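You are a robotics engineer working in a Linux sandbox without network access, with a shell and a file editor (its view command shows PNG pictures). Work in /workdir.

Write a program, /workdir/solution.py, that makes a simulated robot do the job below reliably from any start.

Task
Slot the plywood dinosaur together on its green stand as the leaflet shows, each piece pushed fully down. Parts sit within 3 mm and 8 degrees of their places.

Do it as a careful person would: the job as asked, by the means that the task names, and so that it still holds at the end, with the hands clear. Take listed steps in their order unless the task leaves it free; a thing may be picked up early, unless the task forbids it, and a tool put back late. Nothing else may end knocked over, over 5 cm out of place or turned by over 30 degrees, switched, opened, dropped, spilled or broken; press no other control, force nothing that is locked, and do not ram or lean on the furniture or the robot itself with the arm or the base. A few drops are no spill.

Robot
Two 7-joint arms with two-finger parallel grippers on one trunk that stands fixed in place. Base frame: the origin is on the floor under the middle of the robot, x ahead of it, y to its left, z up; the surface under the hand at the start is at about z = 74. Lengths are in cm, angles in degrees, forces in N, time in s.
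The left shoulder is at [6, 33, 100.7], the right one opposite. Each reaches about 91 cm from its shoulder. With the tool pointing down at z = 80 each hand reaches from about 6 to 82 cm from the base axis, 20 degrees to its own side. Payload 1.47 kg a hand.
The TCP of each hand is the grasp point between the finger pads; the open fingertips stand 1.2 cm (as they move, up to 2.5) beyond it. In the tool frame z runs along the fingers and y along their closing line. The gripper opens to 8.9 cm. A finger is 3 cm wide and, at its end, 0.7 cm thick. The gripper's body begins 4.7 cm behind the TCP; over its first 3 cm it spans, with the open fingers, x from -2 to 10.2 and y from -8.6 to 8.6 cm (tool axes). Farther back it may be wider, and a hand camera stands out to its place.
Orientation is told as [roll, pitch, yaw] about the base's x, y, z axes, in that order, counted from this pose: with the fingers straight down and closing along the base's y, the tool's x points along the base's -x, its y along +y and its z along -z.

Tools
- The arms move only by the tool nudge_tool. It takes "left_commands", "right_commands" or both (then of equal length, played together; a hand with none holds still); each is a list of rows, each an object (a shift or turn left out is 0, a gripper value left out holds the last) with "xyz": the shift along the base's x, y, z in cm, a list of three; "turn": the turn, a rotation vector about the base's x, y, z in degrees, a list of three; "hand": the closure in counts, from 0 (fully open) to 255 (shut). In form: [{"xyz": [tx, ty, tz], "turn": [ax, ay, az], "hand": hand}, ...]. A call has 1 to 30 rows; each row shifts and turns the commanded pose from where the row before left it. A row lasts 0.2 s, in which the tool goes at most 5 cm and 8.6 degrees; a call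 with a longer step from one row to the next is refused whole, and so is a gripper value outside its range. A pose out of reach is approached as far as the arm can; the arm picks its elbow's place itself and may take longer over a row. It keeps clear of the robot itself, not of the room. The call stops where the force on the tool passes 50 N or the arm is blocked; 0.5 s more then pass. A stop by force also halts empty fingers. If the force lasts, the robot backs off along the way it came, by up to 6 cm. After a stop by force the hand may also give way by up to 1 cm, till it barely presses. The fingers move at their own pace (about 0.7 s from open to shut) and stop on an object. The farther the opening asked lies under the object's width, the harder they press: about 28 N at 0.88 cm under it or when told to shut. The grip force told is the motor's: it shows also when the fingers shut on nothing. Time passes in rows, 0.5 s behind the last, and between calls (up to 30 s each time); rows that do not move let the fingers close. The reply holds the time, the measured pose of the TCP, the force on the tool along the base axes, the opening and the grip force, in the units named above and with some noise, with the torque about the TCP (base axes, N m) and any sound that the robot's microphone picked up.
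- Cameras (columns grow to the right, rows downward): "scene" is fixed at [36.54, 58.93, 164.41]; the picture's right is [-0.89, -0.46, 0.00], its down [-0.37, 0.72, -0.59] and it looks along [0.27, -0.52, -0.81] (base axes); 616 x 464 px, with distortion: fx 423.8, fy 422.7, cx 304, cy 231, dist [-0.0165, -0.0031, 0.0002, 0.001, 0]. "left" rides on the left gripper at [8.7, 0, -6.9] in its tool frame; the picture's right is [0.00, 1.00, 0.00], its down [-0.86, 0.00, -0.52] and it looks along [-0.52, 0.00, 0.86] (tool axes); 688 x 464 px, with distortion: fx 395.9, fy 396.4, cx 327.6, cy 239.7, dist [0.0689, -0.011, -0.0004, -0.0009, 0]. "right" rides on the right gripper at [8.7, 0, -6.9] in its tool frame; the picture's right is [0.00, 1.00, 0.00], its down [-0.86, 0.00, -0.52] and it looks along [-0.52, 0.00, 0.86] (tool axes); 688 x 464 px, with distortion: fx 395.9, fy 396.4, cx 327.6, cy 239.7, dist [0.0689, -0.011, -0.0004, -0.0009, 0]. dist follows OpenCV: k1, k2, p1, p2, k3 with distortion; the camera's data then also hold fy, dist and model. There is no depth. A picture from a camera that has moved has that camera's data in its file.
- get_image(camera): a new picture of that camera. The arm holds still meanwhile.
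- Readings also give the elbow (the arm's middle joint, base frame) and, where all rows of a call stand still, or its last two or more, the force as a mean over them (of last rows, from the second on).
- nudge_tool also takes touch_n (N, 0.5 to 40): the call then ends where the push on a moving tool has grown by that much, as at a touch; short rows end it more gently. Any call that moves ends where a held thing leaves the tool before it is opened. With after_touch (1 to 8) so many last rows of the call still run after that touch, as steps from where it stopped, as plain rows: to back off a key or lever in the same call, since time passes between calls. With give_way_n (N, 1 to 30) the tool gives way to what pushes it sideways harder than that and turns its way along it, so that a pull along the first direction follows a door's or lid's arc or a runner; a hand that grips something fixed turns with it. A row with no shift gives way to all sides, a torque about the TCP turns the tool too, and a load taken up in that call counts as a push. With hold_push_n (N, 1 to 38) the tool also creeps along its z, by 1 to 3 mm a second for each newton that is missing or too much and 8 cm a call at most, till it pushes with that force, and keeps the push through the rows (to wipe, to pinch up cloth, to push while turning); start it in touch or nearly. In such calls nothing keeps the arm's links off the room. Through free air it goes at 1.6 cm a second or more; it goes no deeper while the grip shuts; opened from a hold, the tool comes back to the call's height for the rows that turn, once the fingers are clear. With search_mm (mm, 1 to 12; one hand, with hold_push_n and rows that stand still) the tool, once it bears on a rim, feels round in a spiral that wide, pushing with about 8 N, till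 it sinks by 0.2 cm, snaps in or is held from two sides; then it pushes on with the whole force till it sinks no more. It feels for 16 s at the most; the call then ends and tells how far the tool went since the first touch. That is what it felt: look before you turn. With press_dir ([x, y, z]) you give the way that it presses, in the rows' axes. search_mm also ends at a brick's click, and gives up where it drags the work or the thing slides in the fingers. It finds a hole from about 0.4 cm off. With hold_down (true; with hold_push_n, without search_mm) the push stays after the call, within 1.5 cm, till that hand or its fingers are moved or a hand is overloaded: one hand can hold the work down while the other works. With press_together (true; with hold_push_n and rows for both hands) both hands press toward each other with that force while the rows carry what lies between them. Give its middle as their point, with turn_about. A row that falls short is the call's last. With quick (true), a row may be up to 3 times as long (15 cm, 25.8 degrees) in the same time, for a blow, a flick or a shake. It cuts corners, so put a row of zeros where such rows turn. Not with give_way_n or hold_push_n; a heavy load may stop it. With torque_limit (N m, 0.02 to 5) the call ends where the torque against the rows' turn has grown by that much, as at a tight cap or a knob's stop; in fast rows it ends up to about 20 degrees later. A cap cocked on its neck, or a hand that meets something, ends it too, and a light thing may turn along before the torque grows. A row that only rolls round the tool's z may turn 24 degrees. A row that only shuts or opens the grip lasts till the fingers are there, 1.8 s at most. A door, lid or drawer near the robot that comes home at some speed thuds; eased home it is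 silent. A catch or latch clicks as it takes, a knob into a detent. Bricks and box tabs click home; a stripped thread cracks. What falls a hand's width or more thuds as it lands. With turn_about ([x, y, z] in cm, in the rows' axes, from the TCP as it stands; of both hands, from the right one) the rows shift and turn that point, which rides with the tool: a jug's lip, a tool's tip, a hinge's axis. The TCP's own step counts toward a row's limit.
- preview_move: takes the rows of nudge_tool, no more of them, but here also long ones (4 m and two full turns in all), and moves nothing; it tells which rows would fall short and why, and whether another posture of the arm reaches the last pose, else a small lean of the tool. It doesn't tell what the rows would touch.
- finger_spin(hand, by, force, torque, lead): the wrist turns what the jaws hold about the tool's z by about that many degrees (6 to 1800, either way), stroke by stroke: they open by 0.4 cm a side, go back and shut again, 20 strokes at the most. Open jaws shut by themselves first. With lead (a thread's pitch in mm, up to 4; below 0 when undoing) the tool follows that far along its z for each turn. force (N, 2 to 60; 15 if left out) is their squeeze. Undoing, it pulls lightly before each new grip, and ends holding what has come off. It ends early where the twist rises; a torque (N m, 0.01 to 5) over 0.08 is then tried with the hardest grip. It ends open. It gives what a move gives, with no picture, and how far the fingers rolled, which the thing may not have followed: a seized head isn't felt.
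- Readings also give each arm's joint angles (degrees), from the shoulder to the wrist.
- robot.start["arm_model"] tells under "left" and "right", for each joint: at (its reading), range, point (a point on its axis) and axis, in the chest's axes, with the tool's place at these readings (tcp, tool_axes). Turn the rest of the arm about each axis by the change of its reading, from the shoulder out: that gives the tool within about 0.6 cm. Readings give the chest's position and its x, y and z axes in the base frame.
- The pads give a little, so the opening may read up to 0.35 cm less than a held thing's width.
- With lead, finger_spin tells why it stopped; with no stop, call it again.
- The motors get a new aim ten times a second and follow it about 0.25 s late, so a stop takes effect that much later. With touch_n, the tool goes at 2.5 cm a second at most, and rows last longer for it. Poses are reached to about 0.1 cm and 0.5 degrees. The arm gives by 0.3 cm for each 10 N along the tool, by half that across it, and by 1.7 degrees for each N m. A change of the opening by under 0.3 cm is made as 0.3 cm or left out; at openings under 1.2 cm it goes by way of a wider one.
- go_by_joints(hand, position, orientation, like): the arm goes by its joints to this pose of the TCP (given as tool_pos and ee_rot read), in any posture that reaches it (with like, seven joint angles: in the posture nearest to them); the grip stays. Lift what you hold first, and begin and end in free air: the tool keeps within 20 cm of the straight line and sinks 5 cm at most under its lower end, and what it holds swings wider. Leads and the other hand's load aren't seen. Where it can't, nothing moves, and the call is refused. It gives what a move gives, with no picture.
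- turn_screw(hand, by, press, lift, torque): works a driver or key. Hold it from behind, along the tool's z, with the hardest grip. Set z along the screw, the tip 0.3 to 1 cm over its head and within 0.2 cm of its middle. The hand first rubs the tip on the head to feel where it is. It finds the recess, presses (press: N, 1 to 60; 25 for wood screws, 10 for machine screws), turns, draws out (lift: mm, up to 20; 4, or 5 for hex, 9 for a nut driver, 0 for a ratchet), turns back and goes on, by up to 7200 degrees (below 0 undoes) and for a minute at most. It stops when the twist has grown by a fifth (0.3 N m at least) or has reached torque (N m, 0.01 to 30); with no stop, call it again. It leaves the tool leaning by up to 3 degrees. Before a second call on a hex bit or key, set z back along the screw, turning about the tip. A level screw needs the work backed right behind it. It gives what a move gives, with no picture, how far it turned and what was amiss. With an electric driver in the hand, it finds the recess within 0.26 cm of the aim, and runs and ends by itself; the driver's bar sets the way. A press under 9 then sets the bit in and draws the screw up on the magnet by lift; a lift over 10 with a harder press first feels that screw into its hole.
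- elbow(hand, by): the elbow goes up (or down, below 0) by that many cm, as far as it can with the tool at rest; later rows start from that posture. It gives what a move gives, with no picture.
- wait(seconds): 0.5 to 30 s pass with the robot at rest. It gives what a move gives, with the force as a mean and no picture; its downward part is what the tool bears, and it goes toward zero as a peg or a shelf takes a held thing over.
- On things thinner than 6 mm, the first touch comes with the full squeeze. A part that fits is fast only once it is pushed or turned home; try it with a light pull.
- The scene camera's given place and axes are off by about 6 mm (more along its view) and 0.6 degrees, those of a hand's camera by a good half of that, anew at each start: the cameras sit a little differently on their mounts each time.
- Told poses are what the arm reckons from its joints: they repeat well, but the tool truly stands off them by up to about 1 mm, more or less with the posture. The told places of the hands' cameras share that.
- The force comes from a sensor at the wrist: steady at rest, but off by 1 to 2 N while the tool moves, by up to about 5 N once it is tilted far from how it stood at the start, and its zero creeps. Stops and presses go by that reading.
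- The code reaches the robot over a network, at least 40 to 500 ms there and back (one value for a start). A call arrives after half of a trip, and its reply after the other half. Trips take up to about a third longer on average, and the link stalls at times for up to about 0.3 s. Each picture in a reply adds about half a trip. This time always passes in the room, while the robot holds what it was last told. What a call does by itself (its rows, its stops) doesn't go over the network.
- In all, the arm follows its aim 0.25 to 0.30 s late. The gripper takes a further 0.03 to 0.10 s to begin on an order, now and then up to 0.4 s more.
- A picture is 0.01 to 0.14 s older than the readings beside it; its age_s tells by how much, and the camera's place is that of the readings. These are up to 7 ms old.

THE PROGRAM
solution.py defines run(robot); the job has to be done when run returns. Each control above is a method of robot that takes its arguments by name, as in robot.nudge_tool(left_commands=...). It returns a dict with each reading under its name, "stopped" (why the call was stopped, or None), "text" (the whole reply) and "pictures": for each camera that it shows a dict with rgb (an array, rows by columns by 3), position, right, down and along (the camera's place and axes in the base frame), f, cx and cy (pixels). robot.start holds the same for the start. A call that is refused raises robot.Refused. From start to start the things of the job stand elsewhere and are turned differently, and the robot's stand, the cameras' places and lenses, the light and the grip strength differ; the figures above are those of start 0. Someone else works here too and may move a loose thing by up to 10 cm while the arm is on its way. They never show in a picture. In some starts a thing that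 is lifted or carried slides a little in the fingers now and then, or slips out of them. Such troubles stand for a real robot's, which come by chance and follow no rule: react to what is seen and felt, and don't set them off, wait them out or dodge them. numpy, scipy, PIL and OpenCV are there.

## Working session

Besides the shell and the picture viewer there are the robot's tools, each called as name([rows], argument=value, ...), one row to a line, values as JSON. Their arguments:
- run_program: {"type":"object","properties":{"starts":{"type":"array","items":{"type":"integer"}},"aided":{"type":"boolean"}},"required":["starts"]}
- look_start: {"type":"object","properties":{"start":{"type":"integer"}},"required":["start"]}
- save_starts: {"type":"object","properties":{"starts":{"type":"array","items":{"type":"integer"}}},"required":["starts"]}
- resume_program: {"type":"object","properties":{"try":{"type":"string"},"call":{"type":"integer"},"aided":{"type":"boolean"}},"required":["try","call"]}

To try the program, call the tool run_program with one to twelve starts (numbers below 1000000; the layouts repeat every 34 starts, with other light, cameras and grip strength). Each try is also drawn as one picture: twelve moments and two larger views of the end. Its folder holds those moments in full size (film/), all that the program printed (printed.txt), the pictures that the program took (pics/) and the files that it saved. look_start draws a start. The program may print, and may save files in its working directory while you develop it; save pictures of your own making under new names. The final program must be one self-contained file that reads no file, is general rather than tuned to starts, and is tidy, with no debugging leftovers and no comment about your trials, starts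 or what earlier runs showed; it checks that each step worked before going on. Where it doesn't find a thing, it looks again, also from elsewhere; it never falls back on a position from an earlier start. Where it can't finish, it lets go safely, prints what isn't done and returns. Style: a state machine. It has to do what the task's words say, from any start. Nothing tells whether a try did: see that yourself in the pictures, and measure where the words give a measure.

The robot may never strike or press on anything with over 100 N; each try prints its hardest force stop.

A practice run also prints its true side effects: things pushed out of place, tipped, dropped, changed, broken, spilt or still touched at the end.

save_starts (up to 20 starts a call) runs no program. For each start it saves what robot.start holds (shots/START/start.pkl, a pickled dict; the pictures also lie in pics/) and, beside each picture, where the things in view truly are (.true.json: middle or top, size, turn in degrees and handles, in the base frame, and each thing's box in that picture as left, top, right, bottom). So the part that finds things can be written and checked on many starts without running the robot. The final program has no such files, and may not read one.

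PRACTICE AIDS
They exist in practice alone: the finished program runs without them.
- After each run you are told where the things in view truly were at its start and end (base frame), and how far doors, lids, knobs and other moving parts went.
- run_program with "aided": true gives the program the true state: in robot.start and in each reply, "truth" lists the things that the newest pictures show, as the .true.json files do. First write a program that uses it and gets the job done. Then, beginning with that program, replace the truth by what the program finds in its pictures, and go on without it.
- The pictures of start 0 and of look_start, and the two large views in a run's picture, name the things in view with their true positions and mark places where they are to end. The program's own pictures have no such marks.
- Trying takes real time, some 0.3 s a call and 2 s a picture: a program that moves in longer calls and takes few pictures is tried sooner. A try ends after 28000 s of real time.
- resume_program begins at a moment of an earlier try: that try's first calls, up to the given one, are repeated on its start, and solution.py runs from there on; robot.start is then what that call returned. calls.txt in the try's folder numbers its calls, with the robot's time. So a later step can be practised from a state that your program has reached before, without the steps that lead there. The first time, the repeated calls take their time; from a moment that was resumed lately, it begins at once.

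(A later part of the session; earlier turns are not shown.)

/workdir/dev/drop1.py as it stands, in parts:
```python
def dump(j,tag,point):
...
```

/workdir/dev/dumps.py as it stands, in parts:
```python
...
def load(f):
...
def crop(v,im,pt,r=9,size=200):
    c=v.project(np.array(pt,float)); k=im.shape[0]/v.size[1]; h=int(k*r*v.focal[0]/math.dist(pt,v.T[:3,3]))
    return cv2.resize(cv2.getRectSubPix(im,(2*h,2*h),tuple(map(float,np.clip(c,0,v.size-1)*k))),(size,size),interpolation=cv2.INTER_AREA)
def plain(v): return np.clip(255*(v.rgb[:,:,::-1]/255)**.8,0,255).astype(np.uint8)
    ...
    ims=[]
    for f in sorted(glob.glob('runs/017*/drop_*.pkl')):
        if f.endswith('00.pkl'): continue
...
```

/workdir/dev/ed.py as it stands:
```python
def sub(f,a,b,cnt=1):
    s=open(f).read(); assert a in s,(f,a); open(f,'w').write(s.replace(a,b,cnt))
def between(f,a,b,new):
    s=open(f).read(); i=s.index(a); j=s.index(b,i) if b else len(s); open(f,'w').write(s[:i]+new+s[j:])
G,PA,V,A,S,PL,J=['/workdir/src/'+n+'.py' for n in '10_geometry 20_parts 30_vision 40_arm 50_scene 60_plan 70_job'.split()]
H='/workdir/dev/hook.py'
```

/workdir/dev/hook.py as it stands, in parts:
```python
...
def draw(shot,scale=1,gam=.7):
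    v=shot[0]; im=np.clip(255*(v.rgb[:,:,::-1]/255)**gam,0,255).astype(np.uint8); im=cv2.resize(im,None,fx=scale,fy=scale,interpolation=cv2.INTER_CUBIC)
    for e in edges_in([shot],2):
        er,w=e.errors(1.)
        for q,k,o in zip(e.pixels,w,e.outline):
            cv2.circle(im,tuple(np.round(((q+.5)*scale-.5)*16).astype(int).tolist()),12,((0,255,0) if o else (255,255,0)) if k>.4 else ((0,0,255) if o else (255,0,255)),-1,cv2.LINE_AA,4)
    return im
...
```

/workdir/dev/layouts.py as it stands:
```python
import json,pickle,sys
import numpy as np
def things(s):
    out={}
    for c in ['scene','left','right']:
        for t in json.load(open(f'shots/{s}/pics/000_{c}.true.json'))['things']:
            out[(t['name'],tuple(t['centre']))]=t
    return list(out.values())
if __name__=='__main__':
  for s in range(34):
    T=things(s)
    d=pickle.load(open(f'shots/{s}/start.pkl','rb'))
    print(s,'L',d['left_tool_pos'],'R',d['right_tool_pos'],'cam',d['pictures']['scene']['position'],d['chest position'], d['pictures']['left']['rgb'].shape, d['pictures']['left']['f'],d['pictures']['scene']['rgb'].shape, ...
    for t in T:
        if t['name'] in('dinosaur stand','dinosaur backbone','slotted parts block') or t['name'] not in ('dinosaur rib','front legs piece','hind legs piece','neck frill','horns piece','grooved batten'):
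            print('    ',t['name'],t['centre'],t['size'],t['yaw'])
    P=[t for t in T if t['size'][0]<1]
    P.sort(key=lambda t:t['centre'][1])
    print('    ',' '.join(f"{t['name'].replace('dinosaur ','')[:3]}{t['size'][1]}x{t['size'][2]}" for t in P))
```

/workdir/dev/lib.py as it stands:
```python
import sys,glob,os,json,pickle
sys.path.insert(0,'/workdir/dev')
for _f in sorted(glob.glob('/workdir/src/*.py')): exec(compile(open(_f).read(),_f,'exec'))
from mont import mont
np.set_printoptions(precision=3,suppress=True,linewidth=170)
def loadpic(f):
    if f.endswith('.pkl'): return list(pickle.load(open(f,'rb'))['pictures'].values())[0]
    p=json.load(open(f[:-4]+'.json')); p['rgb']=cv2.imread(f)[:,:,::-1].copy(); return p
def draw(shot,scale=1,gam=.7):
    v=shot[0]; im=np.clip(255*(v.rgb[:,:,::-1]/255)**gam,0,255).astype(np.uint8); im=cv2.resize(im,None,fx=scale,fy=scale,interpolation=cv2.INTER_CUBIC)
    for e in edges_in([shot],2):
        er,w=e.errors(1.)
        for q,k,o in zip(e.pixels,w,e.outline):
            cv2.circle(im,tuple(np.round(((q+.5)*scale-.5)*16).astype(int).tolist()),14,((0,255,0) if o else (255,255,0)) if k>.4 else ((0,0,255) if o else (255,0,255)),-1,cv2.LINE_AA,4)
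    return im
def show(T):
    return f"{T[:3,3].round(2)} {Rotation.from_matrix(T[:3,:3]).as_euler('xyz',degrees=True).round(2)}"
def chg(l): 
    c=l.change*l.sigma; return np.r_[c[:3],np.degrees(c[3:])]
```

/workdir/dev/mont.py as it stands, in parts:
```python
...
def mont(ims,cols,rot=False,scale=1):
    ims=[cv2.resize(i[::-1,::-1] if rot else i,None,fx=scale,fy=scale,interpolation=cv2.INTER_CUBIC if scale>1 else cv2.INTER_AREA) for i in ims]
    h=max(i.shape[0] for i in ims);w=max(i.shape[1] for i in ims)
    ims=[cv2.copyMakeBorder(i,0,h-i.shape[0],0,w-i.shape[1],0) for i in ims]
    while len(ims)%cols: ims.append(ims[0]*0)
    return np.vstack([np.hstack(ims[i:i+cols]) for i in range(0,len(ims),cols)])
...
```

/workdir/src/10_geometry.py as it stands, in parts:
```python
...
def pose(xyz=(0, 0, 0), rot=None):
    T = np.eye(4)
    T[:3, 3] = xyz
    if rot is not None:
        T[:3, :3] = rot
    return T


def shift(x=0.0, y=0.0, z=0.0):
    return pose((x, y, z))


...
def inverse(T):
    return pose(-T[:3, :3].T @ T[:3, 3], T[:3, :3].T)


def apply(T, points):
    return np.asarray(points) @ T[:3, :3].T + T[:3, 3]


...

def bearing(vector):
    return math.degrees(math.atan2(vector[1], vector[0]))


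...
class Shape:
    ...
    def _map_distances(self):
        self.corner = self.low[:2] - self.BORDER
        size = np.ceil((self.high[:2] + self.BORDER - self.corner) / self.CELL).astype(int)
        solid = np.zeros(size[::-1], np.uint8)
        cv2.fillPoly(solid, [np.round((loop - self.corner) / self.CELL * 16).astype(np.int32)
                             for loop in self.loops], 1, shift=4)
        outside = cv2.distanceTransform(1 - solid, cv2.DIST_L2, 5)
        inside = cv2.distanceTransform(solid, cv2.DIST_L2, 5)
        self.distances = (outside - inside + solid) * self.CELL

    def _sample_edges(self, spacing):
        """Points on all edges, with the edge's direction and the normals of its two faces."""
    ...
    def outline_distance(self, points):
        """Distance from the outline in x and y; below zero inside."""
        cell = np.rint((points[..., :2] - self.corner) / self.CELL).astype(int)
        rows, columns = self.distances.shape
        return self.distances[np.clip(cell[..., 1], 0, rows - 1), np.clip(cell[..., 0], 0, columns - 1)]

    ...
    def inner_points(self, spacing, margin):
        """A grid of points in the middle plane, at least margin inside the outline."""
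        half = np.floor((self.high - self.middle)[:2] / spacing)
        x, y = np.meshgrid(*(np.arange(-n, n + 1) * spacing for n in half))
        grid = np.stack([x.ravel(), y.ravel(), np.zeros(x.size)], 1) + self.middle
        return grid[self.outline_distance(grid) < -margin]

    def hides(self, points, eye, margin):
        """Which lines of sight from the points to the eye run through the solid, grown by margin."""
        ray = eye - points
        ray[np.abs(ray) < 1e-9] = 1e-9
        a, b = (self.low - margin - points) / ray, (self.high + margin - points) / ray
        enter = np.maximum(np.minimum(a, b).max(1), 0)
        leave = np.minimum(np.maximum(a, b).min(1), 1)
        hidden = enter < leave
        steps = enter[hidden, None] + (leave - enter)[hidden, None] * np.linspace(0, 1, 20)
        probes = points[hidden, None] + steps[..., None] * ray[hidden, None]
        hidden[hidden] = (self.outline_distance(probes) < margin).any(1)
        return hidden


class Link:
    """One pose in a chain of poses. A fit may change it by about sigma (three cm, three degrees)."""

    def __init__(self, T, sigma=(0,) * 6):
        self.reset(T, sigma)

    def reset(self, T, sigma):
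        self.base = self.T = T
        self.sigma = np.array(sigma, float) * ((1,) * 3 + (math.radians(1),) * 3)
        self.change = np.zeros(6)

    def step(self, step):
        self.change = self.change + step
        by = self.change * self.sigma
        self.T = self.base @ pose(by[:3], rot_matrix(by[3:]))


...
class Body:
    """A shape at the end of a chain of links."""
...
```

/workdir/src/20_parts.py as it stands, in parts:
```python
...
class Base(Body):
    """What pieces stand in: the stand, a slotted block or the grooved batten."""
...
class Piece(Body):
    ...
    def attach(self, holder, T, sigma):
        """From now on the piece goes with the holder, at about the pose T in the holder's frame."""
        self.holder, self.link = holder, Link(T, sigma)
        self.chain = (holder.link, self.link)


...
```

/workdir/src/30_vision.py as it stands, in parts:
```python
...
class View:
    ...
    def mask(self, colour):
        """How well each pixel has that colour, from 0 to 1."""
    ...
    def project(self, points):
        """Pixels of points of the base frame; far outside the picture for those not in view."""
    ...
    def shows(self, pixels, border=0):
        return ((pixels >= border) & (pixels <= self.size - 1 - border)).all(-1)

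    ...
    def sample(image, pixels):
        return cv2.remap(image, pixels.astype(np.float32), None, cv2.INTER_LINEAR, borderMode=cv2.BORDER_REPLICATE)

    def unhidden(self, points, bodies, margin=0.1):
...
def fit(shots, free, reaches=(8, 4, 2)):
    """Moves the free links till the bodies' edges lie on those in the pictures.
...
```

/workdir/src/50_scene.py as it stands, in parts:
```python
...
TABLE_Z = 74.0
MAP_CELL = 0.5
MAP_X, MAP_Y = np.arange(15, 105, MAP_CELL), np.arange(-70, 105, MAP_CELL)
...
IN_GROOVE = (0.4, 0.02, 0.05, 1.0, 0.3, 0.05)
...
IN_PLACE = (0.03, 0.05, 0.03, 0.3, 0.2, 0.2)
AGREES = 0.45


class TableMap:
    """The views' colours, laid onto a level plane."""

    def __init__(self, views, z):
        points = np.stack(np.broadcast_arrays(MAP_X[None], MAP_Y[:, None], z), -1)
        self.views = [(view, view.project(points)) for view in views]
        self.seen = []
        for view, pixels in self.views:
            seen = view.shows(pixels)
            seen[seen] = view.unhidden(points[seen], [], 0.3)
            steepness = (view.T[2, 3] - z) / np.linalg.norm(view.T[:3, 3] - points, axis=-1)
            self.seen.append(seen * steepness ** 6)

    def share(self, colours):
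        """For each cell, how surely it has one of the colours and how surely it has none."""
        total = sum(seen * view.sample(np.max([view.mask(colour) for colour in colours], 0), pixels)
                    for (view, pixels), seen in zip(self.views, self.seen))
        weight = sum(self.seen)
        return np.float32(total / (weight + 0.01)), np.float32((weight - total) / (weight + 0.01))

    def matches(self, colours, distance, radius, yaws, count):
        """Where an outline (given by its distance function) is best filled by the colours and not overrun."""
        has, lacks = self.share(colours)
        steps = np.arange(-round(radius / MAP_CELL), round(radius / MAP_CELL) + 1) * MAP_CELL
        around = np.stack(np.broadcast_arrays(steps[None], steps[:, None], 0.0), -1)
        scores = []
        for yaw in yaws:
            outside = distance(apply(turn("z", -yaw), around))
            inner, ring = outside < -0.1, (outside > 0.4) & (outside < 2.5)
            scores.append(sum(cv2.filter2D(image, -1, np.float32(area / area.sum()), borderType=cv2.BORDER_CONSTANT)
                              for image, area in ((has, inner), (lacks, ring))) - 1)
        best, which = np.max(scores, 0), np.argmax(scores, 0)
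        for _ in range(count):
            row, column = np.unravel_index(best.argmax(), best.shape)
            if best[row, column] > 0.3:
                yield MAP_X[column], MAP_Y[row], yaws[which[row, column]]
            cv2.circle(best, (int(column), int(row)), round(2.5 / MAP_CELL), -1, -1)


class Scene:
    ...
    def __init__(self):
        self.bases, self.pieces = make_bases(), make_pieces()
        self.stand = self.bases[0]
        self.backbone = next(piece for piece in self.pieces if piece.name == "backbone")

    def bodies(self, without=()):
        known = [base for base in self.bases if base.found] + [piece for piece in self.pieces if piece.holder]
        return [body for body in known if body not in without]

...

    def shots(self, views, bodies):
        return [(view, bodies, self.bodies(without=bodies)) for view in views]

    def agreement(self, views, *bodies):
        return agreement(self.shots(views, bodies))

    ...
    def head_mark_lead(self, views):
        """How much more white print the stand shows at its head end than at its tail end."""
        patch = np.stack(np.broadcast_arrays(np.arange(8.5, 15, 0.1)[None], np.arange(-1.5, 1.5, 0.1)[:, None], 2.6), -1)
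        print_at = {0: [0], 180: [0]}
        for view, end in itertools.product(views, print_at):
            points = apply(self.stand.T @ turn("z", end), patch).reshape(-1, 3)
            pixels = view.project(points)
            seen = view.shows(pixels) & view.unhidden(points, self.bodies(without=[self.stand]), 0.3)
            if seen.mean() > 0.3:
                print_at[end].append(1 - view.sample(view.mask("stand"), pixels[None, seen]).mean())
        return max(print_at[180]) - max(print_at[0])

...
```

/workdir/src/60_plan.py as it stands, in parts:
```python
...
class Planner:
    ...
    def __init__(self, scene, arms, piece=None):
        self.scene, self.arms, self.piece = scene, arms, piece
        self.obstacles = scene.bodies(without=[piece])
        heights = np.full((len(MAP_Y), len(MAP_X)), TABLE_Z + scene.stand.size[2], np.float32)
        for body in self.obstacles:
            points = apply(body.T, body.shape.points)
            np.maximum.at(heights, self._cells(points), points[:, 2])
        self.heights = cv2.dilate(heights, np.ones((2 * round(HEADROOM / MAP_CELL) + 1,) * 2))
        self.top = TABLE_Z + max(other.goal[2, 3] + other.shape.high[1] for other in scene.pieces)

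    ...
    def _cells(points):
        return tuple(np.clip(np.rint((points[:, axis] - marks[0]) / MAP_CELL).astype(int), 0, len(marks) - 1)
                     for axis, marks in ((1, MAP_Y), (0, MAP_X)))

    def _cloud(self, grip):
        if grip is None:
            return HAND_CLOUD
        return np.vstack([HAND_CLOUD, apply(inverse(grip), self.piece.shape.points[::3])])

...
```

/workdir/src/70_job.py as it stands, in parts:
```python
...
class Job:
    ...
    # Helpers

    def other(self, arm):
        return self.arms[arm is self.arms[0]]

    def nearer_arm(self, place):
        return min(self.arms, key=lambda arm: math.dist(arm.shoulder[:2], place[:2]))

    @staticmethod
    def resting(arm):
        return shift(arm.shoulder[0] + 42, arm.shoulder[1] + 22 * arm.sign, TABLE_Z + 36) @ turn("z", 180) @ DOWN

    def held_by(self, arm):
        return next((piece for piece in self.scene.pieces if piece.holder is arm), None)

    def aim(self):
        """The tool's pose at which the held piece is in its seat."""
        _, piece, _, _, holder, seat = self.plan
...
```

View /workdir/view/a.png

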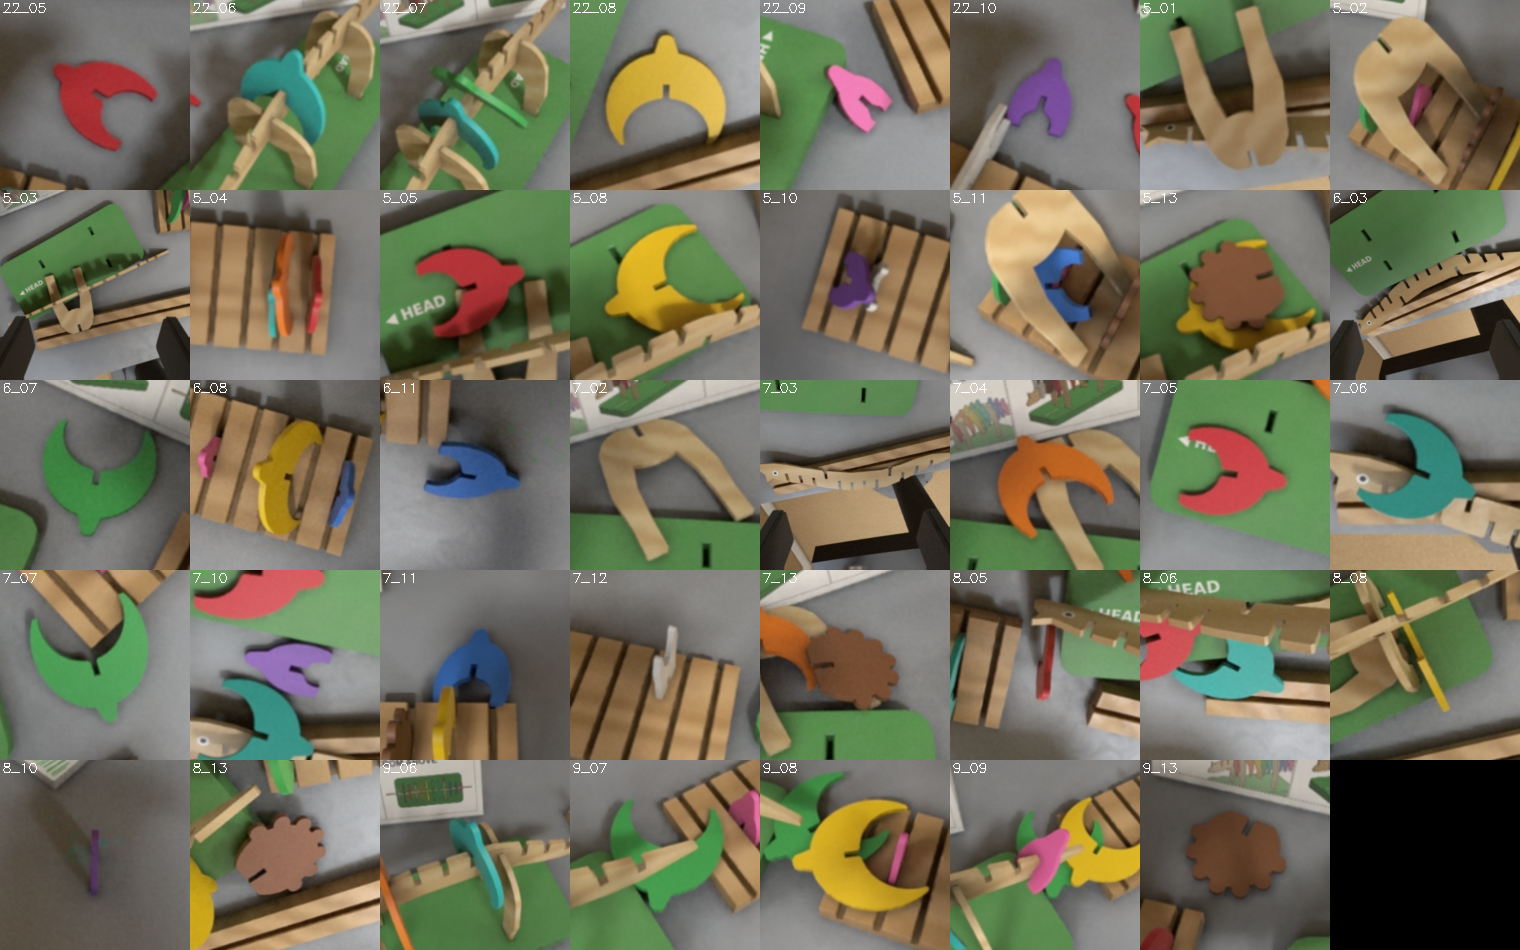

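```bash
cd /workdir && cp -r src src_v1 && python3 - <<'E'
exec(open('dev/ed.py').read())
between(G,'    def hides(self, points, eye, margin):','class Link:','''    def cuts(self, points, eye, margin):
        """How far from the eye (0) to each point (1) the line of sight meets the solid, grown by margin;
        infinite where it doesn't."""
        ray = points - eye
        ray[np.abs(ray) < 1e-9] = 1e-9
        a, b = (self.low - margin - eye) / ray, (self.high + margin - eye) / ray
        enter = np.maximum(np.minimum(a, b).max(1), 0)
        leave = np.minimum(np.maximum(a, b).min(1), 1)
        near = enter < leave
        steps = enter[near, None] + (leave - enter)[near, None] * np.linspace(0, 1, 20)
        inside = self.outline_distance(eye + steps[..., None] * ray[near, None]) < margin
        shares = np.full(len(points), np.inf)
        shares[near] = np.where(inside, steps, np.inf).min(1)
        return shares

    def hides(self, points, eye, margin):
        return np.isfinite(self.cuts(points, eye, margin))


''')
sub(G,'''def bearing(vector):''','''def grid(xs, ys, z):
    """Points in rows and columns."""
    return np.stack(np.broadcast_arrays(xs[None], ys[:, None], float(z)), -1)


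def bearing(vector):''')
sub(G,'''        x, y = np.meshgrid(*(np.arange(-n, n + 1) * spacing for n in half))
        grid = np.stack([x.ravel(), y.ravel(), np.zeros(x.size)], 1) + self.middle
        return grid[self.outline_distance(grid) < -margin]''','''        points = grid(*(np.arange(-n, n + 1) * spacing for n in half), 0).reshape(-1, 3) + self.middle
        return points[self.outline_distance(points) < -margin]''')
sub(G,'''        self.distances = (outside - inside + solid) * self.CELL
''','''        self.distances = (outside - inside + solid) * self.CELL
        self.area = solid.sum() * self.CELL ** 2
''')
sub(S,'np.stack(np.broadcast_arrays(MAP_X[None], MAP_Y[:, None], z), -1)','grid(MAP_X, MAP_Y, z)')
sub(S,'np.stack(np.broadcast_arrays(steps[None], steps[:, None], 0.0), -1)','grid(steps, steps, 0)')
sub(S,'np.stack(np.broadcast_arrays(np.arange(8.5, 15, 0.1)[None], np.arange(-1.5, 1.5, 0.1)[:, None], 2.6), -1)','grid(np.arange(8.5, 15, 0.1), np.arange(-1.5, 1.5, 0.1), self.stand.size[2])')
sub(S,'def __init__(self, views, z):','def __init__(self, views, z, bodies=()):')
sub(S,'view.unhidden(points[seen], [], 0.3)','view.unhidden(points[seen], bodies, 0.3)')
sub(S,'''class TableMap:''','''def map_cells(points):
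    return tuple(np.clip(np.rint((points[..., axis] - marks[0]) / MAP_CELL), 0, len(marks) - 1).astype(int)
                 for axis, marks in ((1, MAP_Y), (0, MAP_X)))


class TableMap:''')
between(PL,'    @staticmethod\n    def _cells','    def _cloud','')
sub(PL,'self._cells(','map_cells(',9)
E
cat > src/55_search.py <<'E'


# ---------------------------------------------------------------- finding a piece in any pose

class Traces:
    """What one view says about a missing piece, ray by ray: for it where its colour shows and nothing
    known accounts for that, against it where another colour shows."""

    FOCAL, FAR = 160, 150

    def __init__(self, view, colour, bodies, backdrop):
        self.half = (view.size / view.focal * self.FOCAL / 2).astype(int)
        self.from_base = inverse(view.T)
        eye = view.T[:3, 3]
        ends = apply(view.T, grid(*(np.arange(-n, n + 1) / self.FOCAL for n in self.half), 1) * self.FAR)
        pixels = view.project(ends)
        to_table = (eye[2] - TABLE_Z) / np.maximum(eye[2] - ends[..., 2], 1e-3)
        cuts = [body.shape.cuts(apply(inverse(body.T), ends.reshape(-1, 3)), apply(inverse(body.T), eye), 0.1)
                for body in [*bodies, *view.blinds]]
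        cuts = np.reshape([*cuts, to_table.ravel()], (-1, *to_table.shape))
        foremost = cuts.argmin(0)
        self.depth = np.float32(cuts.min(0) * self.FAR + 1) * view.shows(pixels)
        self.depth[[0, -1]] = self.depth[:, [0, -1]] = 0

        rgb = view.sample(view.rgb, pixels) + 1
        tint = rgb / rgb.sum(-1, keepdims=True)
        known = backdrop[map_cells(eye + (ends - eye) * to_table[..., None])] * (foremost == len(cuts) - 1)
        for i in set(foremost.ravel()) - {len(cuts) - 1}:
            likeness = np.clip(2 - np.linalg.norm(tint - np.median(tint[foremost == i], 0), axis=-1) / 0.035, 0, 1)
            known = np.maximum(known, likeness * cv2.dilate(np.uint8(foremost == i), np.ones((3, 3))))
        match = view.sample(view.mask(colour), pixels)
        unexplained = cv2.medianBlur(np.float32(match * (1 - known)), 3)
        self.evidence = unexplained - 0.7 * (1 - match)
        self.blur(0.5)

    def blur(self, rays):
        self.blurred = cv2.GaussianBlur(self.evidence, (0, 0), rays)

    def votes(self, poses, points):
        """For each pose, the mean evidence at the piece's points, weighted by how large its face appears."""
        local = np.float32(self.from_base @ poses)
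        x, y, z = (local[:, axis, :3] @ np.float32(points.T) + local[:, axis, 3:] for axis in range(3))
        z = np.maximum(z, 1)
        column, row = (np.clip(u * self.FOCAL / z + n + 0.5, 0, 2 * n).astype(int) for u, n in zip((x, y), self.half))
        sight = np.stack([x.mean(1), y.mean(1), z.mean(1)], 1)
        far = np.linalg.norm(sight, axis=1)
        size = (0.25 + 0.75 * np.abs(np.sum(sight * local[:, :3, 2], 1)) / far) * (36 / np.maximum(far, 30)) ** 2
        return size * (self.blurred[row, column] * (z < self.depth[row, column])).mean(1)


class Search:
    """Tries a swarm of poses against the views, and lets the best of them improve by small random changes."""

    def __init__(self, scene, views, piece):
        self.scene, self.views, self.piece = scene, views, piece
        self.others = scene.bodies(without=[piece])
        colour = piece.shape.colour
        self.traces = [Traces(view, colour, self.others, scene.backdrop(colour)) for view in views]
        self.points = piece.shape.inner_points(math.sqrt(piece.shape.area / 70), 0.1)
        self.random = np.random.default_rng(0)

    def scores(self, poses):
        heights = poses[:, 2, :3] @ self.points.T + poses[:, 2, 3:]
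        return sum(traces.votes(poses, self.points) for traces in self.traces) - np.maximum(TABLE_Z - heights, 0).mean(1)

    def seeds(self, count):
        """Random poses that cover places where several views show the piece's colour."""
        places = np.vstack([grid(MAP_X[::2], MAP_Y[::2], TABLE_Z + z).reshape(-1, 3) for z in np.arange(0.4, 22, 1.2)])
        poses = np.tile(np.eye(4), (len(places), 1, 1))
        poses[:, :3, 3] = places
        support = sum(traces.votes(poses, np.zeros((1, 3))) for traces in self.traces)
        poses = poses[self.random.choice(np.argsort(-support)[:round(12 * self.piece.shape.area)], count)]
        poses[:, :3, :3] = Rotation.from_quat(self.random.normal(size=(count, 4))).as_matrix()
        poses[:, :3, 3] -= np.einsum("nij,nj->ni", poses[:, :3, :3], self.random.choice(self.points, count))
        return poses

    def improved(self, poses, reach, tries=24):
        """For each pose, the best of some that lie within about `reach` of it."""
        shape = self.piece.shape
        levers = np.linalg.norm(self.points.std(0) * (1 - np.eye(3)), axis=1)
        steps = self.random.normal(size=(len(poses), tries, 6)) * np.linspace(0, reach, tries)[:, None]
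        steps = steps.reshape(-1, 6)
        changes = np.tile(np.eye(4), (len(steps), 1, 1))
        changes[:, :3, :3] = Rotation.from_rotvec(steps[:, 3:] / levers).as_matrix()
        changes[:, :3, 3] = steps[:, :3] + shape.middle - changes[:, :3, :3] @ shape.middle
        trials = poses[:, None] @ changes.reshape(-1, tries, 4, 4)
        return trials[np.arange(len(poses)), self.scores(trials.reshape(-1, 4, 4)).reshape(-1, tries).argmax(1)]

    def best_distinct(self, poses, count):
        poses = poses[np.argsort(-self.scores(poses))[:5 * count]]
        marks = np.array([[apply(T @ way, self.points[::6]) for way in self.piece.turns] for T in poses])
        kept = []
        for i in range(len(poses)):
            if np.linalg.norm(marks[kept] - marks[i, 0], axis=-1).mean(-1).min(initial=9) > 0.8:
                kept.append(i)
        return poses[kept[:count]]

    def likely_poses(self):
        poses = self.seeds(30000)
        for count, blur, reach in ((300, 3, 1.5), (100, 2, 1.0), (40, 1.2, 0.5), (20, 0.7, 0.25)):
            for traces in self.traces:
                traces.blur(blur)
            poses = self.best_distinct(poses, count)
            for _ in range(8):
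                poses = self.improved(poses, reach)
        return self.best_distinct(poses, 8)

    def result(self):
        """The likely pose whose edges fit the pictures best, and how well they do."""
        options = []
        for T in self.likely_poses():
            body = Body(self.piece.shape, Link(T, LOOSE))
            shots = [(view, [body], self.others) for view in self.views]
            fit(shots, list(body.chain), (8, 5, 3, 2))
            options.append((agreement(shots), self.scores(body.T[None])[0], body.T))
        return options
E
python3 - <<'E'
exec(open('/workdir/dev/ed.py').read())
sub(S,'AGREES = 0.45','LOOSE = (0.5, 0.5, 0.5, 8, 8, 8)\nAGREES = 0.45')
sub(S,'''    def shots(self, views, bodies):''','''    def backdrop(self, colour):
        """Where on the table's plane that colour showed at the outset: the floor, the wall, the leaflet."""
        return np.float32(cv2.dilate(self.outset.share([colour])[0], np.ones((3, 3))) > 0.4)

    def shots(self, views, bodies):''')
E
cat > dev/t_search.py <<'E'
from dumps import *
import time
def run(dirn,only=None):
    d,S0,V0,_=load(dirn+'/drop_00.pkl'); outset=TableMap(V0[:5],TABLE_Z,S0.bodies()); del V0
    fallen={}; table=Base('table',S0.stand.shape,np.eye(4),(0,0,0)); ims=[]
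    for f in sorted(glob.glob(dirn+'/drop_*.pkl'))[1:]:
        tag=f[14:-4].replace('/drop','')
        d,S,V,p=load(f); S.outset=outset; t=d['true']
        for q in S.pieces:
            if not q.holder and q is not p:
                q0=S0.pieces[S.pieces.index(q)]
                if q.name in fallen:
                    if fallen[q.name] is not None: q.attach(table,fallen[q.name],LOOSE)
                else: q.attach(S.bases[S0.bases.index(q0.holder)],q0.link.T,IN_GROOVE)
        t0=time.process_time(); se=Search(S,V,p); t1=time.process_time(); o=se.result(); t2=time.process_time()
        top=max(x[1] for x in o); i=max(range(len(o)),key=lambda i:o[i][0]+.5*o[i][1]/max(top,.1)); a,sc,T=o[i]; c=apply(T,p.shape.middle)
        fallen[p.name]=T if a>.3 else None
        tilt=math.degrees(math.acos(np.clip(T[2,1],-1,1))); err=math.dist(c,t['centre'])
        print(tag,p.name,len(V),f'agree {a:.2f} score {sc:.2f} rank {i} err {err:.2f} tilt {tilt:.0f}/{t["tilt"]} t {t1-t0:.1f}+{t2-t1:.1f}','<<<' if err>.4 or abs(tilt-t['tilt'])>4 else '',flush=True)
        pickle.dump(fallen,open(f[:-4].replace('drop','found')+'.pk','wb'))
        row=[crop(V[k],draw((V[k],[Body(p.shape,Link(T))],se.others),2),t['centre'],max(9,p.shape.radius),190) for k in(-3,-2)]
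        ev=se.traces[-2].evidence; row.append(crop(V[-2],cv2.resize(np.uint8(np.repeat(110+140*ev[...,None],3,2)),tuple(V[-2].size)),t['centre'],max(9,p.shape.radius),190))
        cv2.putText(row[0],tag,(2,12),0,.45,(255,255,255)); cv2.imwrite(f'view/s_{tag}.png',np.hstack(row))
for s in sys.argv[1:]: run('runs/'+s)
E
export OMP_NUM_THREADS=1 OPENBLAS_NUM_THREADS=1; (python3 dev/t_search.py 017_start5 > /tmp/a.txt 2>&1 & python3 dev/t_search.py 017_start7 > /tmp/b.txt 2>&1; wait); cat /tmp/a.txt /tmp/b.txt
```

```text
5_01 front legs 8 agree 0.97 score 2.13 rank 0 err 0.03 tilt 71/71 t 1.6+3.3 
5_02 hind legs 7 agree 0.20 score 1.01 rank 2 err 24.10 tilt 98/45 t 1.3+2.8 <<<
5_03 backbone 7 agree 0.18 score 0.41 rank 5 err 28.05 tilt 76/4 t 1.3+2.6 <<<
5_04 orange rib 6 agree 0.00 score 0.00 rank 0 err 53.12 tilt 61/8 t 1.1+2.1 <<<
5_05 red rib 7 agree 0.96 score 4.20 rank 0 err 0.09 tilt 90/90 t 1.3+2.9 
5_08 yellow rib 8 agree 0.99 score 4.62 rank 0 err 0.07 tilt 90/90 t 1.6+3.2 
5_10 purple rib 4 agree 0.92 score 1.15 rank 1 err 0.06 tilt 27/27 t 0.7+2.1 
5_11 blue rib 7 agree 0.41 score 1.03 rank 3 err 2.01 tilt 20/121 t 1.3+3.0 <<<
5_13 frill 8 agree 0.94 score 1.63 rank 5 err 0.15 tilt 90/90 t 1.5+3.5 
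7_01 front legs 3 agree 0.13 score 0.44 rank 7 err 166.01 tilt 131/0 t 0.7+1.6 <<<
7_02 hind legs 8 agree 0.98 score 3.51 rank 1 err 0.07 tilt 99/100 t 1.5+3.1 
7_03 backbone 8 agree 0.94 score 1.55 rank 0 err 0.10 tilt 89/90 t 1.6+3.3 
7_04 orange rib 8 agree 0.98 score 3.89 rank 0 err 0.06 tilt 101/101 t 1.5+3.0 
7_05 red rib 6 agree 0.99 score 3.66 rank 0 err 0.07 tilt 90/90 t 1.2+2.5 
7_06 teal rib 7 agree 0.98 score 4.61 rank 0 err 0.05 tilt 89/89 t 1.4+3.1 
7_07 green rib 7 agree 0.98 score 4.40 rank 0 err 0.07 tilt 100/100 t 1.4+2.9 
7_08 yellow rib 7 agree 0.94 score 1.91 rank 3 err 0.15 tilt 0/0 t 1.4+2.9 
7_09 pink rib 8 agree 0.91 score 1.76 rank 0 err 0.12 tilt 1/0 t 1.6+3.0 
7_10 purple rib 7 agree 0.97 score 4.80 rank 0 err 0.01 tilt 90/90 t 1.5+2.3 
7_11 blue rib 6 agree 0.95 score 3.55 rank 0 err 0.19 tilt 100/100 t 1.2+2.3 
7_12 horns 7 agree 0.10 score 4.13 rank 2 err 17.70 tilt 97/1 t 1.5+2.8 <<<
7_13 frill 8 agree 0.91 score 3.29 rank 0 err 0.07 tilt 109/109 t 1.6+3.0 
```

```bash
cd /workdir && cat > dev/ev.py <<'E'
from dumps import *
ims=[]
for tag in sys.argv[1:]:
    r,s,k=tag.split('_'); dirn=f'runs/{r}_start{s}'
    d,S0,V0,_=load(dirn+'/drop_00.pkl'); outset=TableMap(V0[:5],TABLE_Z,S0.bodies()); del V0
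    d,S,V,p=load(f'{dirn}/drop_{k}.pkl'); S.outset=outset
    V=[V[i] for i in (0,1,-3,-2,-1)]; se=Search(S,V,p)
    ims+=[cv2.resize(plain(v),(300,200),interpolation=cv2.INTER_AREA) for v in V]+[cv2.resize(np.uint8(np.repeat(110+140*t.evidence[...,None],3,2)),(300,200)) for t in se.traces]
cv2.imwrite('view/a.png',mont(ims,5))
E
python3 dev/ev.py 017_5_02 017_5_04 017_7_12
```

```text
(no output)
```

View /workdir/view/a.png

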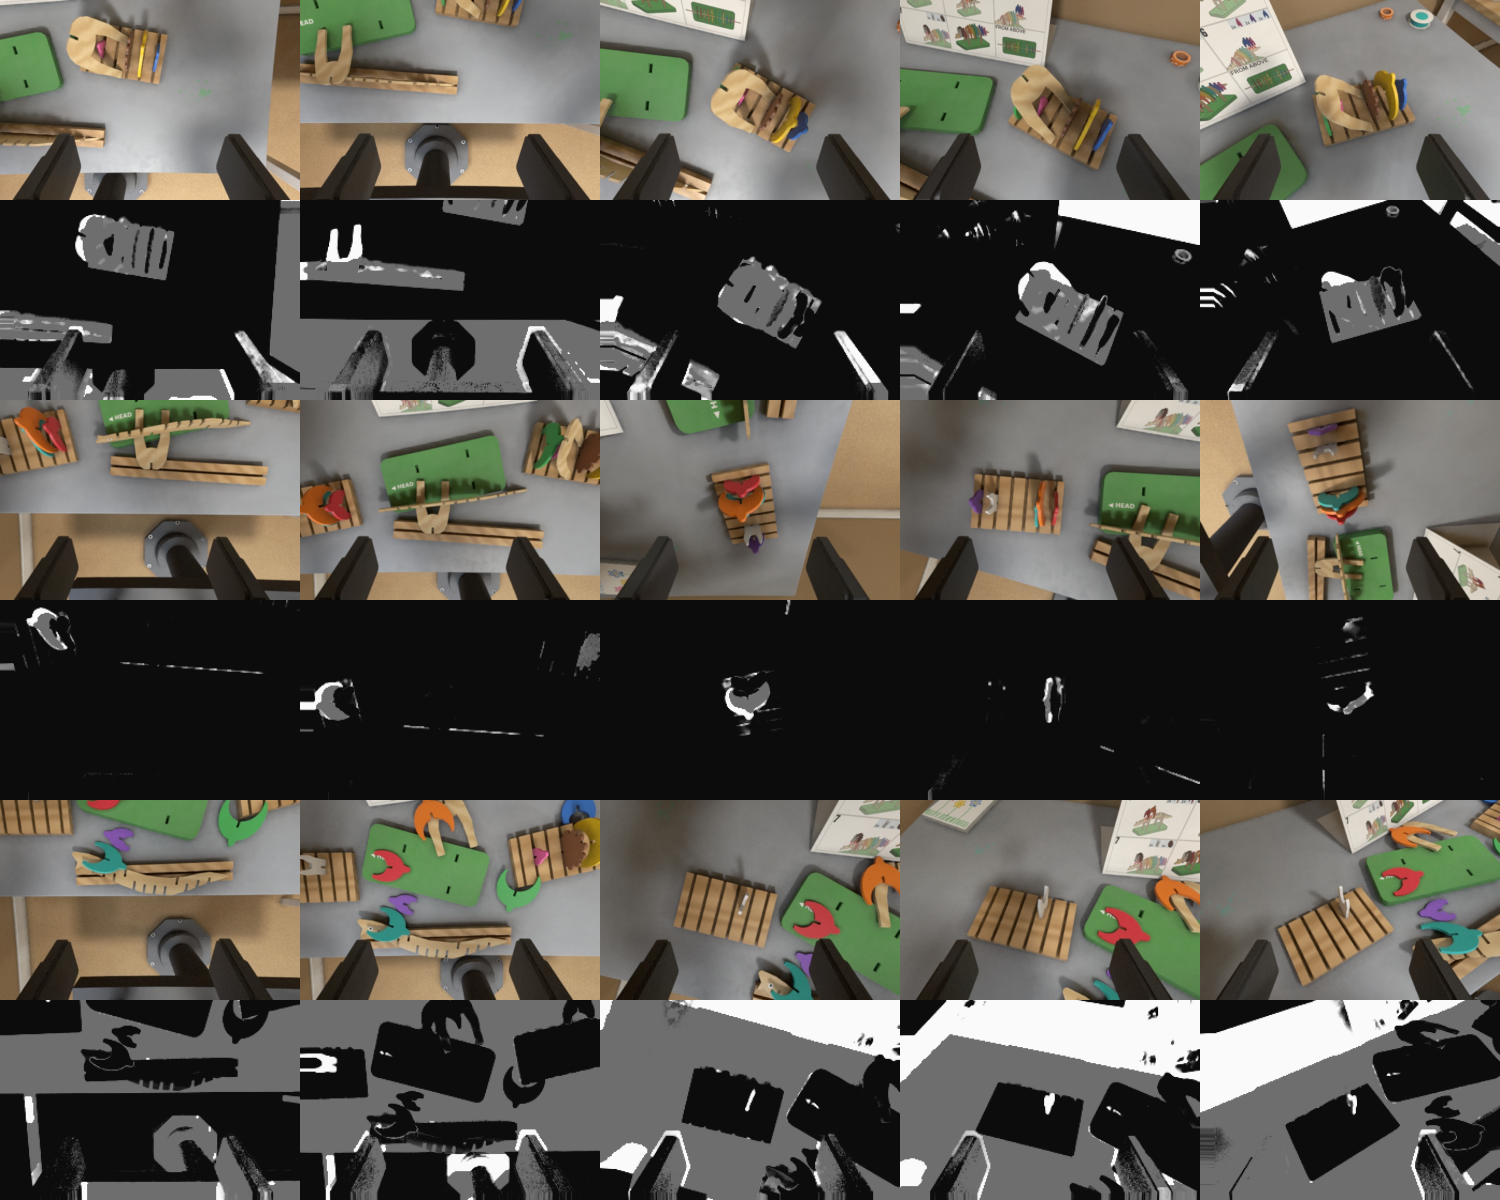

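```bash
cd /workdir && python3 - <<'E'
exec(open('/workdir/dev/ed.py').read())
open('dev/ed.py','a').write("SE='/workdir/src/55_search.py'\n"); SE='/workdir/src/55_search.py'
between(S,'    def backdrop(self','    def shots(self','''    def note_backdrop(self, views):
        """Notes where on the table's plane the room has a piece's colour: floor, wall, leaflet, the table itself."""
        table = TableMap(views, TABLE_Z, self.bodies())
        for colour in {piece.shape.colour for piece in self.pieces}:
            self.backdrop[colour] = cv2.erode(table.share([colour])[1], np.ones((3, 3))) < 0.5

''')
sub(S,'''        self.stand = self.bases[0]
''','''        self.stand = self.bases[0]
        self.backdrop = {}
''')
between(SE,'        cuts = [body.shape','        self.blur(0.5)','''        bodies = [*bodies, *view.blinds]
        cuts = np.array([body.shape.cuts(apply(inverse(body.T), ends.reshape(-1, 3)), apply(inverse(body.T), eye), 0.1)
                         .reshape(to_table.shape) for body in bodies] + [to_table])
        self.depth = np.float32(cuts.min(0) * self.FAR + 1) * view.shows(pixels)
        self.depth[[0, -1]] = self.depth[:, [0, -1]] = 0

        match, rgb = view.sample(view.mask(colour), pixels), view.sample(view.rgb, pixels) + 1
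        brightness = rgb.sum(-1)
        tint = rgb / brightness[..., None]
        brighter = brightness * cv2.blur(match, (61, 61)) / (cv2.blur(match * brightness, (61, 61)) + 1)
        foremost = cuts.argmin(0)
        known = backdrop[map_cells(eye + (ends - eye) * to_table[..., None])] & (foremost == len(bodies))
        known = known * np.clip((1.5 - brighter) / 0.25, 0, 1)
        for i, body in enumerate(bodies):
            covered = foremost == i
            likeness = 1
            if body.shape.colour:
                own = tint[covered & (view.sample(view.mask(body.shape.colour), pixels) > 0.5)]
                likeness = len(own) and np.clip(2 - np.linalg.norm(tint - np.median(own, 0), axis=-1) / 0.035, 0, 1)
            known = np.maximum(known, likeness * cv2.dilate(np.uint8(covered), np.ones((3, 3))))
        self.evidence = cv2.medianBlur(np.float32(match * (1 - known)), 3) - 0.7 * (1 - match)
''')
sub(SE,'scene.backdrop(colour)','scene.backdrop[colour]')
between(SE,'    def seeds(self','    def improved','''    def spots(self, near):
        """Groups of places at which several views show the piece's colour, the most promising first."""
        places = np.vstack([grid(MAP_X[::2], MAP_Y[::2], TABLE_Z + z).reshape(-1, 3) for z in np.arange(0.4, 22, 1.2)])
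        support = sum(traces.votes(poses_at(places), np.zeros((1, 3))) for traces in self.traces)
        support /= 1 + (np.linalg.norm((places - near)[:, :2], axis=1) / 20) ** 2
        for _ in range(6):
            around = np.linalg.norm(places - places[support.argmax()], axis=1) < self.piece.shape.radius + 3
            yield places[around][np.argsort(-support[around])[:round(4 * self.piece.shape.area)]]
            support[around] = -1

    def seeds(self, places, count):
        """Random poses that each cover one of the places."""
        attitudes = Rotation.from_quat(self.random.normal(size=(count, 4)))
        return poses_at(self.random.choice(places, count) - attitudes.apply(self.random.choice(self.points, count)),
                        attitudes)

''')
between(SE,'        changes = np.tile','        return trials[','''        turns = Rotation.from_rotvec(steps[:, 3:] / levers)
        changes = poses_at(steps[:, :3] + shape.middle - turns.apply(shape.middle), turns)
        trials = poses[:, None] @ changes.reshape(-1, tries, 4, 4)
''')
sub(SE,'''    def likely_poses(self):
        poses = self.seeds(30000)''','''    def likely_poses(self, places):
        poses = self.seeds(places, 30000)''')
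between(SE,'    def result(self',None,'''    def result(self, near):
        """How well the edges of the likeliest pose agree with the pictures, and that pose."""
        options = []
        for places in self.spots(near):
            for T in self.likely_poses(places):
                body = Body(self.piece.shape, Link(T, LOOSE))
                shots = [(view, [body], self.others) for view in self.views]
                fit(shots, list(body.chain), (8, 5, 3, 2))
                options.append((agreement(shots) * min(1, self.scores(body.T[None])[0] / 0.1), body.T))
            if max(score for score, _ in options) > 0.75:
                break
        return max(options, key=lambda option: option[0])
''')
sub(G,'def shift(','''def poses_at(places, attitudes=Rotation.identity()):
    poses = np.tile(np.eye(4), (len(places), 1, 1))
    poses[:, :3, :3], poses[:, :3, 3] = attitudes.as_matrix(), places
    return poses


def shift(''')
T='dev/t_search.py'
sub(T,"outset=TableMap(V0[:5],TABLE_Z,S0.bodies())","t0=time.time(); S0.note_backdrop(V0); print(time.time()-t0)")
sub(T,"S.outset=outset","S.backdrop=S0.backdrop")
sub(T,"o=se.result()","a,T=se.result(d['at'])")
sub(T,"top=max(x[1] for x in o); i=max(range(len(o)),key=lambda i:o[i][0]+.5*o[i][1]/max(top,.1)); a,sc,T=o[i];","sc=se.scores(T[None])[0]; i=0;")
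sub('dev/ev.py',"outset=TableMap(V0[:5],TABLE_Z,S0.bodies())","S0.note_backdrop(V0)")
sub('dev/ev.py',"S.outset=outset","S.backdrop=S0.backdrop")
E
export OMP_NUM_THREADS=1 OPENBLAS_NUM_THREADS=1; (python3 dev/t_search.py 017_start{5,6,8} > /tmp/a.txt 2>&1 & python3 dev/t_search.py 017_start{7,9,22} > /tmp/b.txt 2>&1; wait); cat /tmp/a.txt /tmp/b.txt | sed 's/rank 0 //'
```

```text
2.666731834411621
5_01 front legs 8 agree 0.97 score 1.91 err 0.03 tilt 71/71 t 2.1+3.9 
5_02 hind legs 7 agree 0.97 score 1.45 err 0.07 tilt 44/45 t 1.8+3.2 
5_03 backbone 7 agree 0.90 score 0.93 err 0.24 tilt 4/4 t 1.8+3.4 
5_04 orange rib 6 agree 0.97 score 2.06 err 0.05 tilt 8/8 t 1.6+2.9 
5_05 red rib 7 agree 0.96 score 4.20 err 0.09 tilt 90/90 t 1.9+2.8 
5_08 yellow rib 8 agree 0.99 score 4.68 err 0.07 tilt 90/90 t 2.2+3.2 
5_10 purple rib 4 agree 0.92 score 1.57 err 0.07 tilt 28/27 t 1.0+1.9 
5_11 blue rib 7 agree 0.92 score 1.72 err 0.05 tilt 120/121 t 1.8+2.9 
5_13 frill 8 agree 0.94 score 4.67 err 0.15 tilt 90/90 t 2.1+3.5 
2.351637125015259
6_01 front legs 6 agree 0.94 score 0.61 err 0.11 tilt 1/0 t 1.6+2.8 
6_02 hind legs 2 agree 0.52 score 0.30 err 104.54 tilt 145/75 t 0.5+8.1 <<<
Traceback (most recent call last):
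  File "/workdir/dev/t_search.py", line 24, in <module>
    for s in sys.argv[1:]: run('runs/'+s)
                           ~~~^^^^^^^^^^^
  File "/workdir/dev/t_search.py", line 21, in run
    row=[crop(V[k],draw((V[k],[Body(p.shape,Link(T))],se.others),2),t['centre'],max(9,p.shape.radius),190) for k in(-3,-2)]
              ~^^^
IndexError: list index out of range
2.6193113327026367
7_01 front legs 3 agree 0.50 score 0.08 err 179.90 tilt 26/0 t 0.8+8.5 <<<
7_02 hind legs 8 agree 0.98 score 3.48 err 0.07 tilt 99/100 t 2.0+3.5 
7_03 backbone 8 agree 0.94 score 1.49 err 0.10 tilt 89/90 t 2.0+3.8 
7_04 orange rib 8 agree 0.98 score 3.86 err 0.06 tilt 101/101 t 2.1+2.9 
7_05 red rib 6 agree 0.99 score 3.66 err 0.07 tilt 90/90 t 1.6+2.5 
7_06 teal rib 7 agree 0.98 score 4.41 err 0.05 tilt 89/89 t 1.9+3.3 
7_07 green rib 7 agree 0.98 score 4.28 err 0.07 tilt 100/100 t 1.8+2.9 
7_08 yellow rib 7 agree 0.94 score 1.98 err 0.14 tilt 0/0 t 1.8+3.2 
7_09 pink rib 8 agree 0.92 score 1.76 err 0.12 tilt 1/0 t 2.1+3.3 
7_10 purple rib 7 agree 0.97 score 4.80 err 0.01 tilt 90/90 t 1.9+2.3 
7_11 blue rib 6 agree 0.95 score 3.44 err 0.19 tilt 100/100 t 1.5+2.3 
7_12 horns 7 agree 0.95 score 1.64 err 0.05 tilt 1/1 t 2.0+3.3 
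7_13 frill 8 agree 0.91 score 3.66 err 0.07 tilt 109/109 t 2.1+3.3 
2.454749584197998
9_05 red rib 6 agree 0.93 score 1.45 err 0.06 tilt 1/0 t 1.6+2.8 
9_06 teal rib 7 agree 0.91 score 2.00 err 0.02 tilt 2/2 t 1.9+3.3 
9_07 green rib 8 agree 0.98 score 3.55 err 0.08 tilt 89/89 t 2.1+3.4 
9_08 yellow rib 8 agree 0.97 score 4.69 err 0.10 tilt 89/89 t 2.0+3.2 
9_09 pink rib 8 agree 0.94 score 3.45 err 0.02 tilt 44/45 t 2.2+2.6 
9_13 frill 7 agree 0.95 score 4.14 err 0.08 tilt 91/90 t 1.8+2.9 
2.2666635513305664
22_04 orange rib 3 agree 0.02 score 0.01 err 74.90 tilt 87/90 t 0.8+8.1 <<<
22_05 red rib 7 agree 0.99 score 3.97 err 0.17 tilt 91/90 t 1.7+2.7 
22_06 teal rib 8 agree 0.82 score 2.62 err 0.23 tilt 16/17 t 2.2+3.5 
22_07 green rib 7 agree 0.93 score 1.25 err 0.12 tilt 20/20 t 1.8+3.0 
22_08 yellow rib 8 agree 0.96 score 5.25 err 0.25 tilt 90/90 t 2.1+3.3 
22_09 pink rib 8 agree 0.92 score 3.79 err 0.24 tilt 61/60 t 2.1+2.6 
22_10 purple rib 7 agree 0.94 score 3.59 err 0.27 tilt 90/90 t 1.7+2.5 
22_11 blue rib 5 agree 0.72 score 0.98 err 0.26 tilt 0/0 t 1.2+10.7 
```

```bash
cd /workdir && grep -rhoE "[^|]*(fall short|posture)[^|]*" runs/*/log.txt runs/*/printed.txt 2>/dev/null | sed -E 's/[0-9.]+/N/g' | cut -c1-260 | sort | uniq -c | sort -rn | head -12; cat dev/reach.py | head -30; python3 - <<'E'
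import pickle
d=pickle.load(open('/workdir/shots/0/start.pkl','rb'))
print(d['arm_model']['left']); print(d['arm_model']['right']['range'])
E
```

```text
      2 {'stopped': None, 'text': 'left hand would fall short: row N (row N: the arm is stretched; short by N cm and N degrees; no clear posture reaches the last pose from here)', 'left hand would fall short': 'row N (row N: the arm is stretched; short by N cm and N d
      1       # N preview_move left hand would fall short: row N, N, N (row N: the arm is stretched; short by N cm and N degrees; another posture of the arm reaches the last pose)
from lib import *
from layouts import things
P=make_pieces(); W={(9.4,14.7):'front legs',(11.6,14.8):'hind legs',(8.0,9.6):'red rib',(10.0,10.9):'orange rib',(11.4,11.8):'yellow rib',(10.8,11.3):'green rib',(9.4,10.4):'teal rib',(7.0,8.7):'blue rib',(5.6,7.7):'purple rib',(4.4,6.6):'pink rib',(9.8,8.5):'frill',(4.6,8.1):'horns',(.6,8.1):'backbone'}
def stretch(T,sh):
    d=apply(inverse(T),sh)-(0,0,-24.7); return np.hypot(np.hypot(d[0],d[1])-7.6,d[2]), bearing(-d)
for p in P: print(p.name,(p.goal[2,3]+p.shape.high[1]+74).round(2),end='; ')
print()
for s in range(34):
    T=things(s); st=[t for t in T if 'stand' in t['name']][0]; S=shift(*st['centre'][:2],74)@turn('z',st['yaw'])
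    src={}
    for t in T:
        n=W.get(tuple(t['size'][1:]))
        if n: src[n]=shift(*t['centre'][:2],74.8)@turn('z',t['yaw'])@(CROSSWISE if n!='backbone' else shift(.7)@UPRIGHT)
    out=[]
    for p in P:
        if p.name not in src: continue
        best=None
        for tilt in range(0,70,5):
            for h,sh in(('L',(6,33,100.7)),('R',(6,-33,100.7))):
                for f in (np.eye(4),FLIP):
                    for g in p.turns:
                        G=f@shift(0,p.shape.high[1]-p.bite)@turn('z',tilt)@UPRIGHT@shift(z=-2.5)
                        r=[stretch(X,sh) for X in(src[p.name]@G,shift(z=10)@src[p.name]@G,S@p.goal@g@G,shift(z=max(p.stroke+1.5,20.5-p.goal[2,3] if p.stroke>4 else 0))@S@p.goal@g@G)]
                        if max(x[0] for x in r)<63.3 and max(abs(x[1]) for x in r)<150: best=best or f'{h}{tilt}'
        out.append(f'{p.name[:3]}:{best}')
    bb=P[2]; pts=apply(S@bb.goal,bb.shape.points)
    cl={p.name[:3]:round(float(min(p.shape.distance(apply(inverse(shift(z=z)@src[p.name]),pts)).min() for z in (0,2,4))),1) for p in P[3:] if p.name in src}
    print(s,' '.join(out),{k:v for k,v in cl.items() if v<3})
{'at': [33.24, -11.0, 5.51, 112.43, 0.98, 78.59, -141.62], 'range': [[-175.0, 175.0], [-116.0, 118.0], [-175.0, 175.0], [-3.0, 181.0], [-175.0, 175.0], [-95.0, 178.0], [-175.0, 175.0]], 'point': [[6.0, 33.0, 0.0], [6.0, 33.0, 0.0], [1.32, 36.06, 28.76], [5.34, 32.83, 29.76], [32.75, 10.89, 30.54], [32.75, 10.89, 30.54], [38.7, 6.18, 20.83]], 'axis': [[0.0, 0.0, -1.0], [0.5482, 0.8364, 0.0], [0.1596, -0.1046, -0.9816], [0.6245, 0.7808, 0.0183], [-0.7676, 0.6093, 0.1989], [0.6219, 0.7831, 0.0016], [-0.0002, -0.0019, 1.0]], 'slides': [False, False, False, False, False, False, False], 'tcp': [38.7, 6.21, 5.85], 'tool_axes': [[-1.0, 0.0013,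 -0.0002], [0.0013, 1.0, 0.0019], [0.0002, 0.0019, -1.0]]}
[[-175.0, 175.0], [-116.0, 118.0], [-175.0, 175.0], [-3.0, 181.0], [-175.0, 175.0], [-95.0, 178.0], [-175.0, 175.0]]
```

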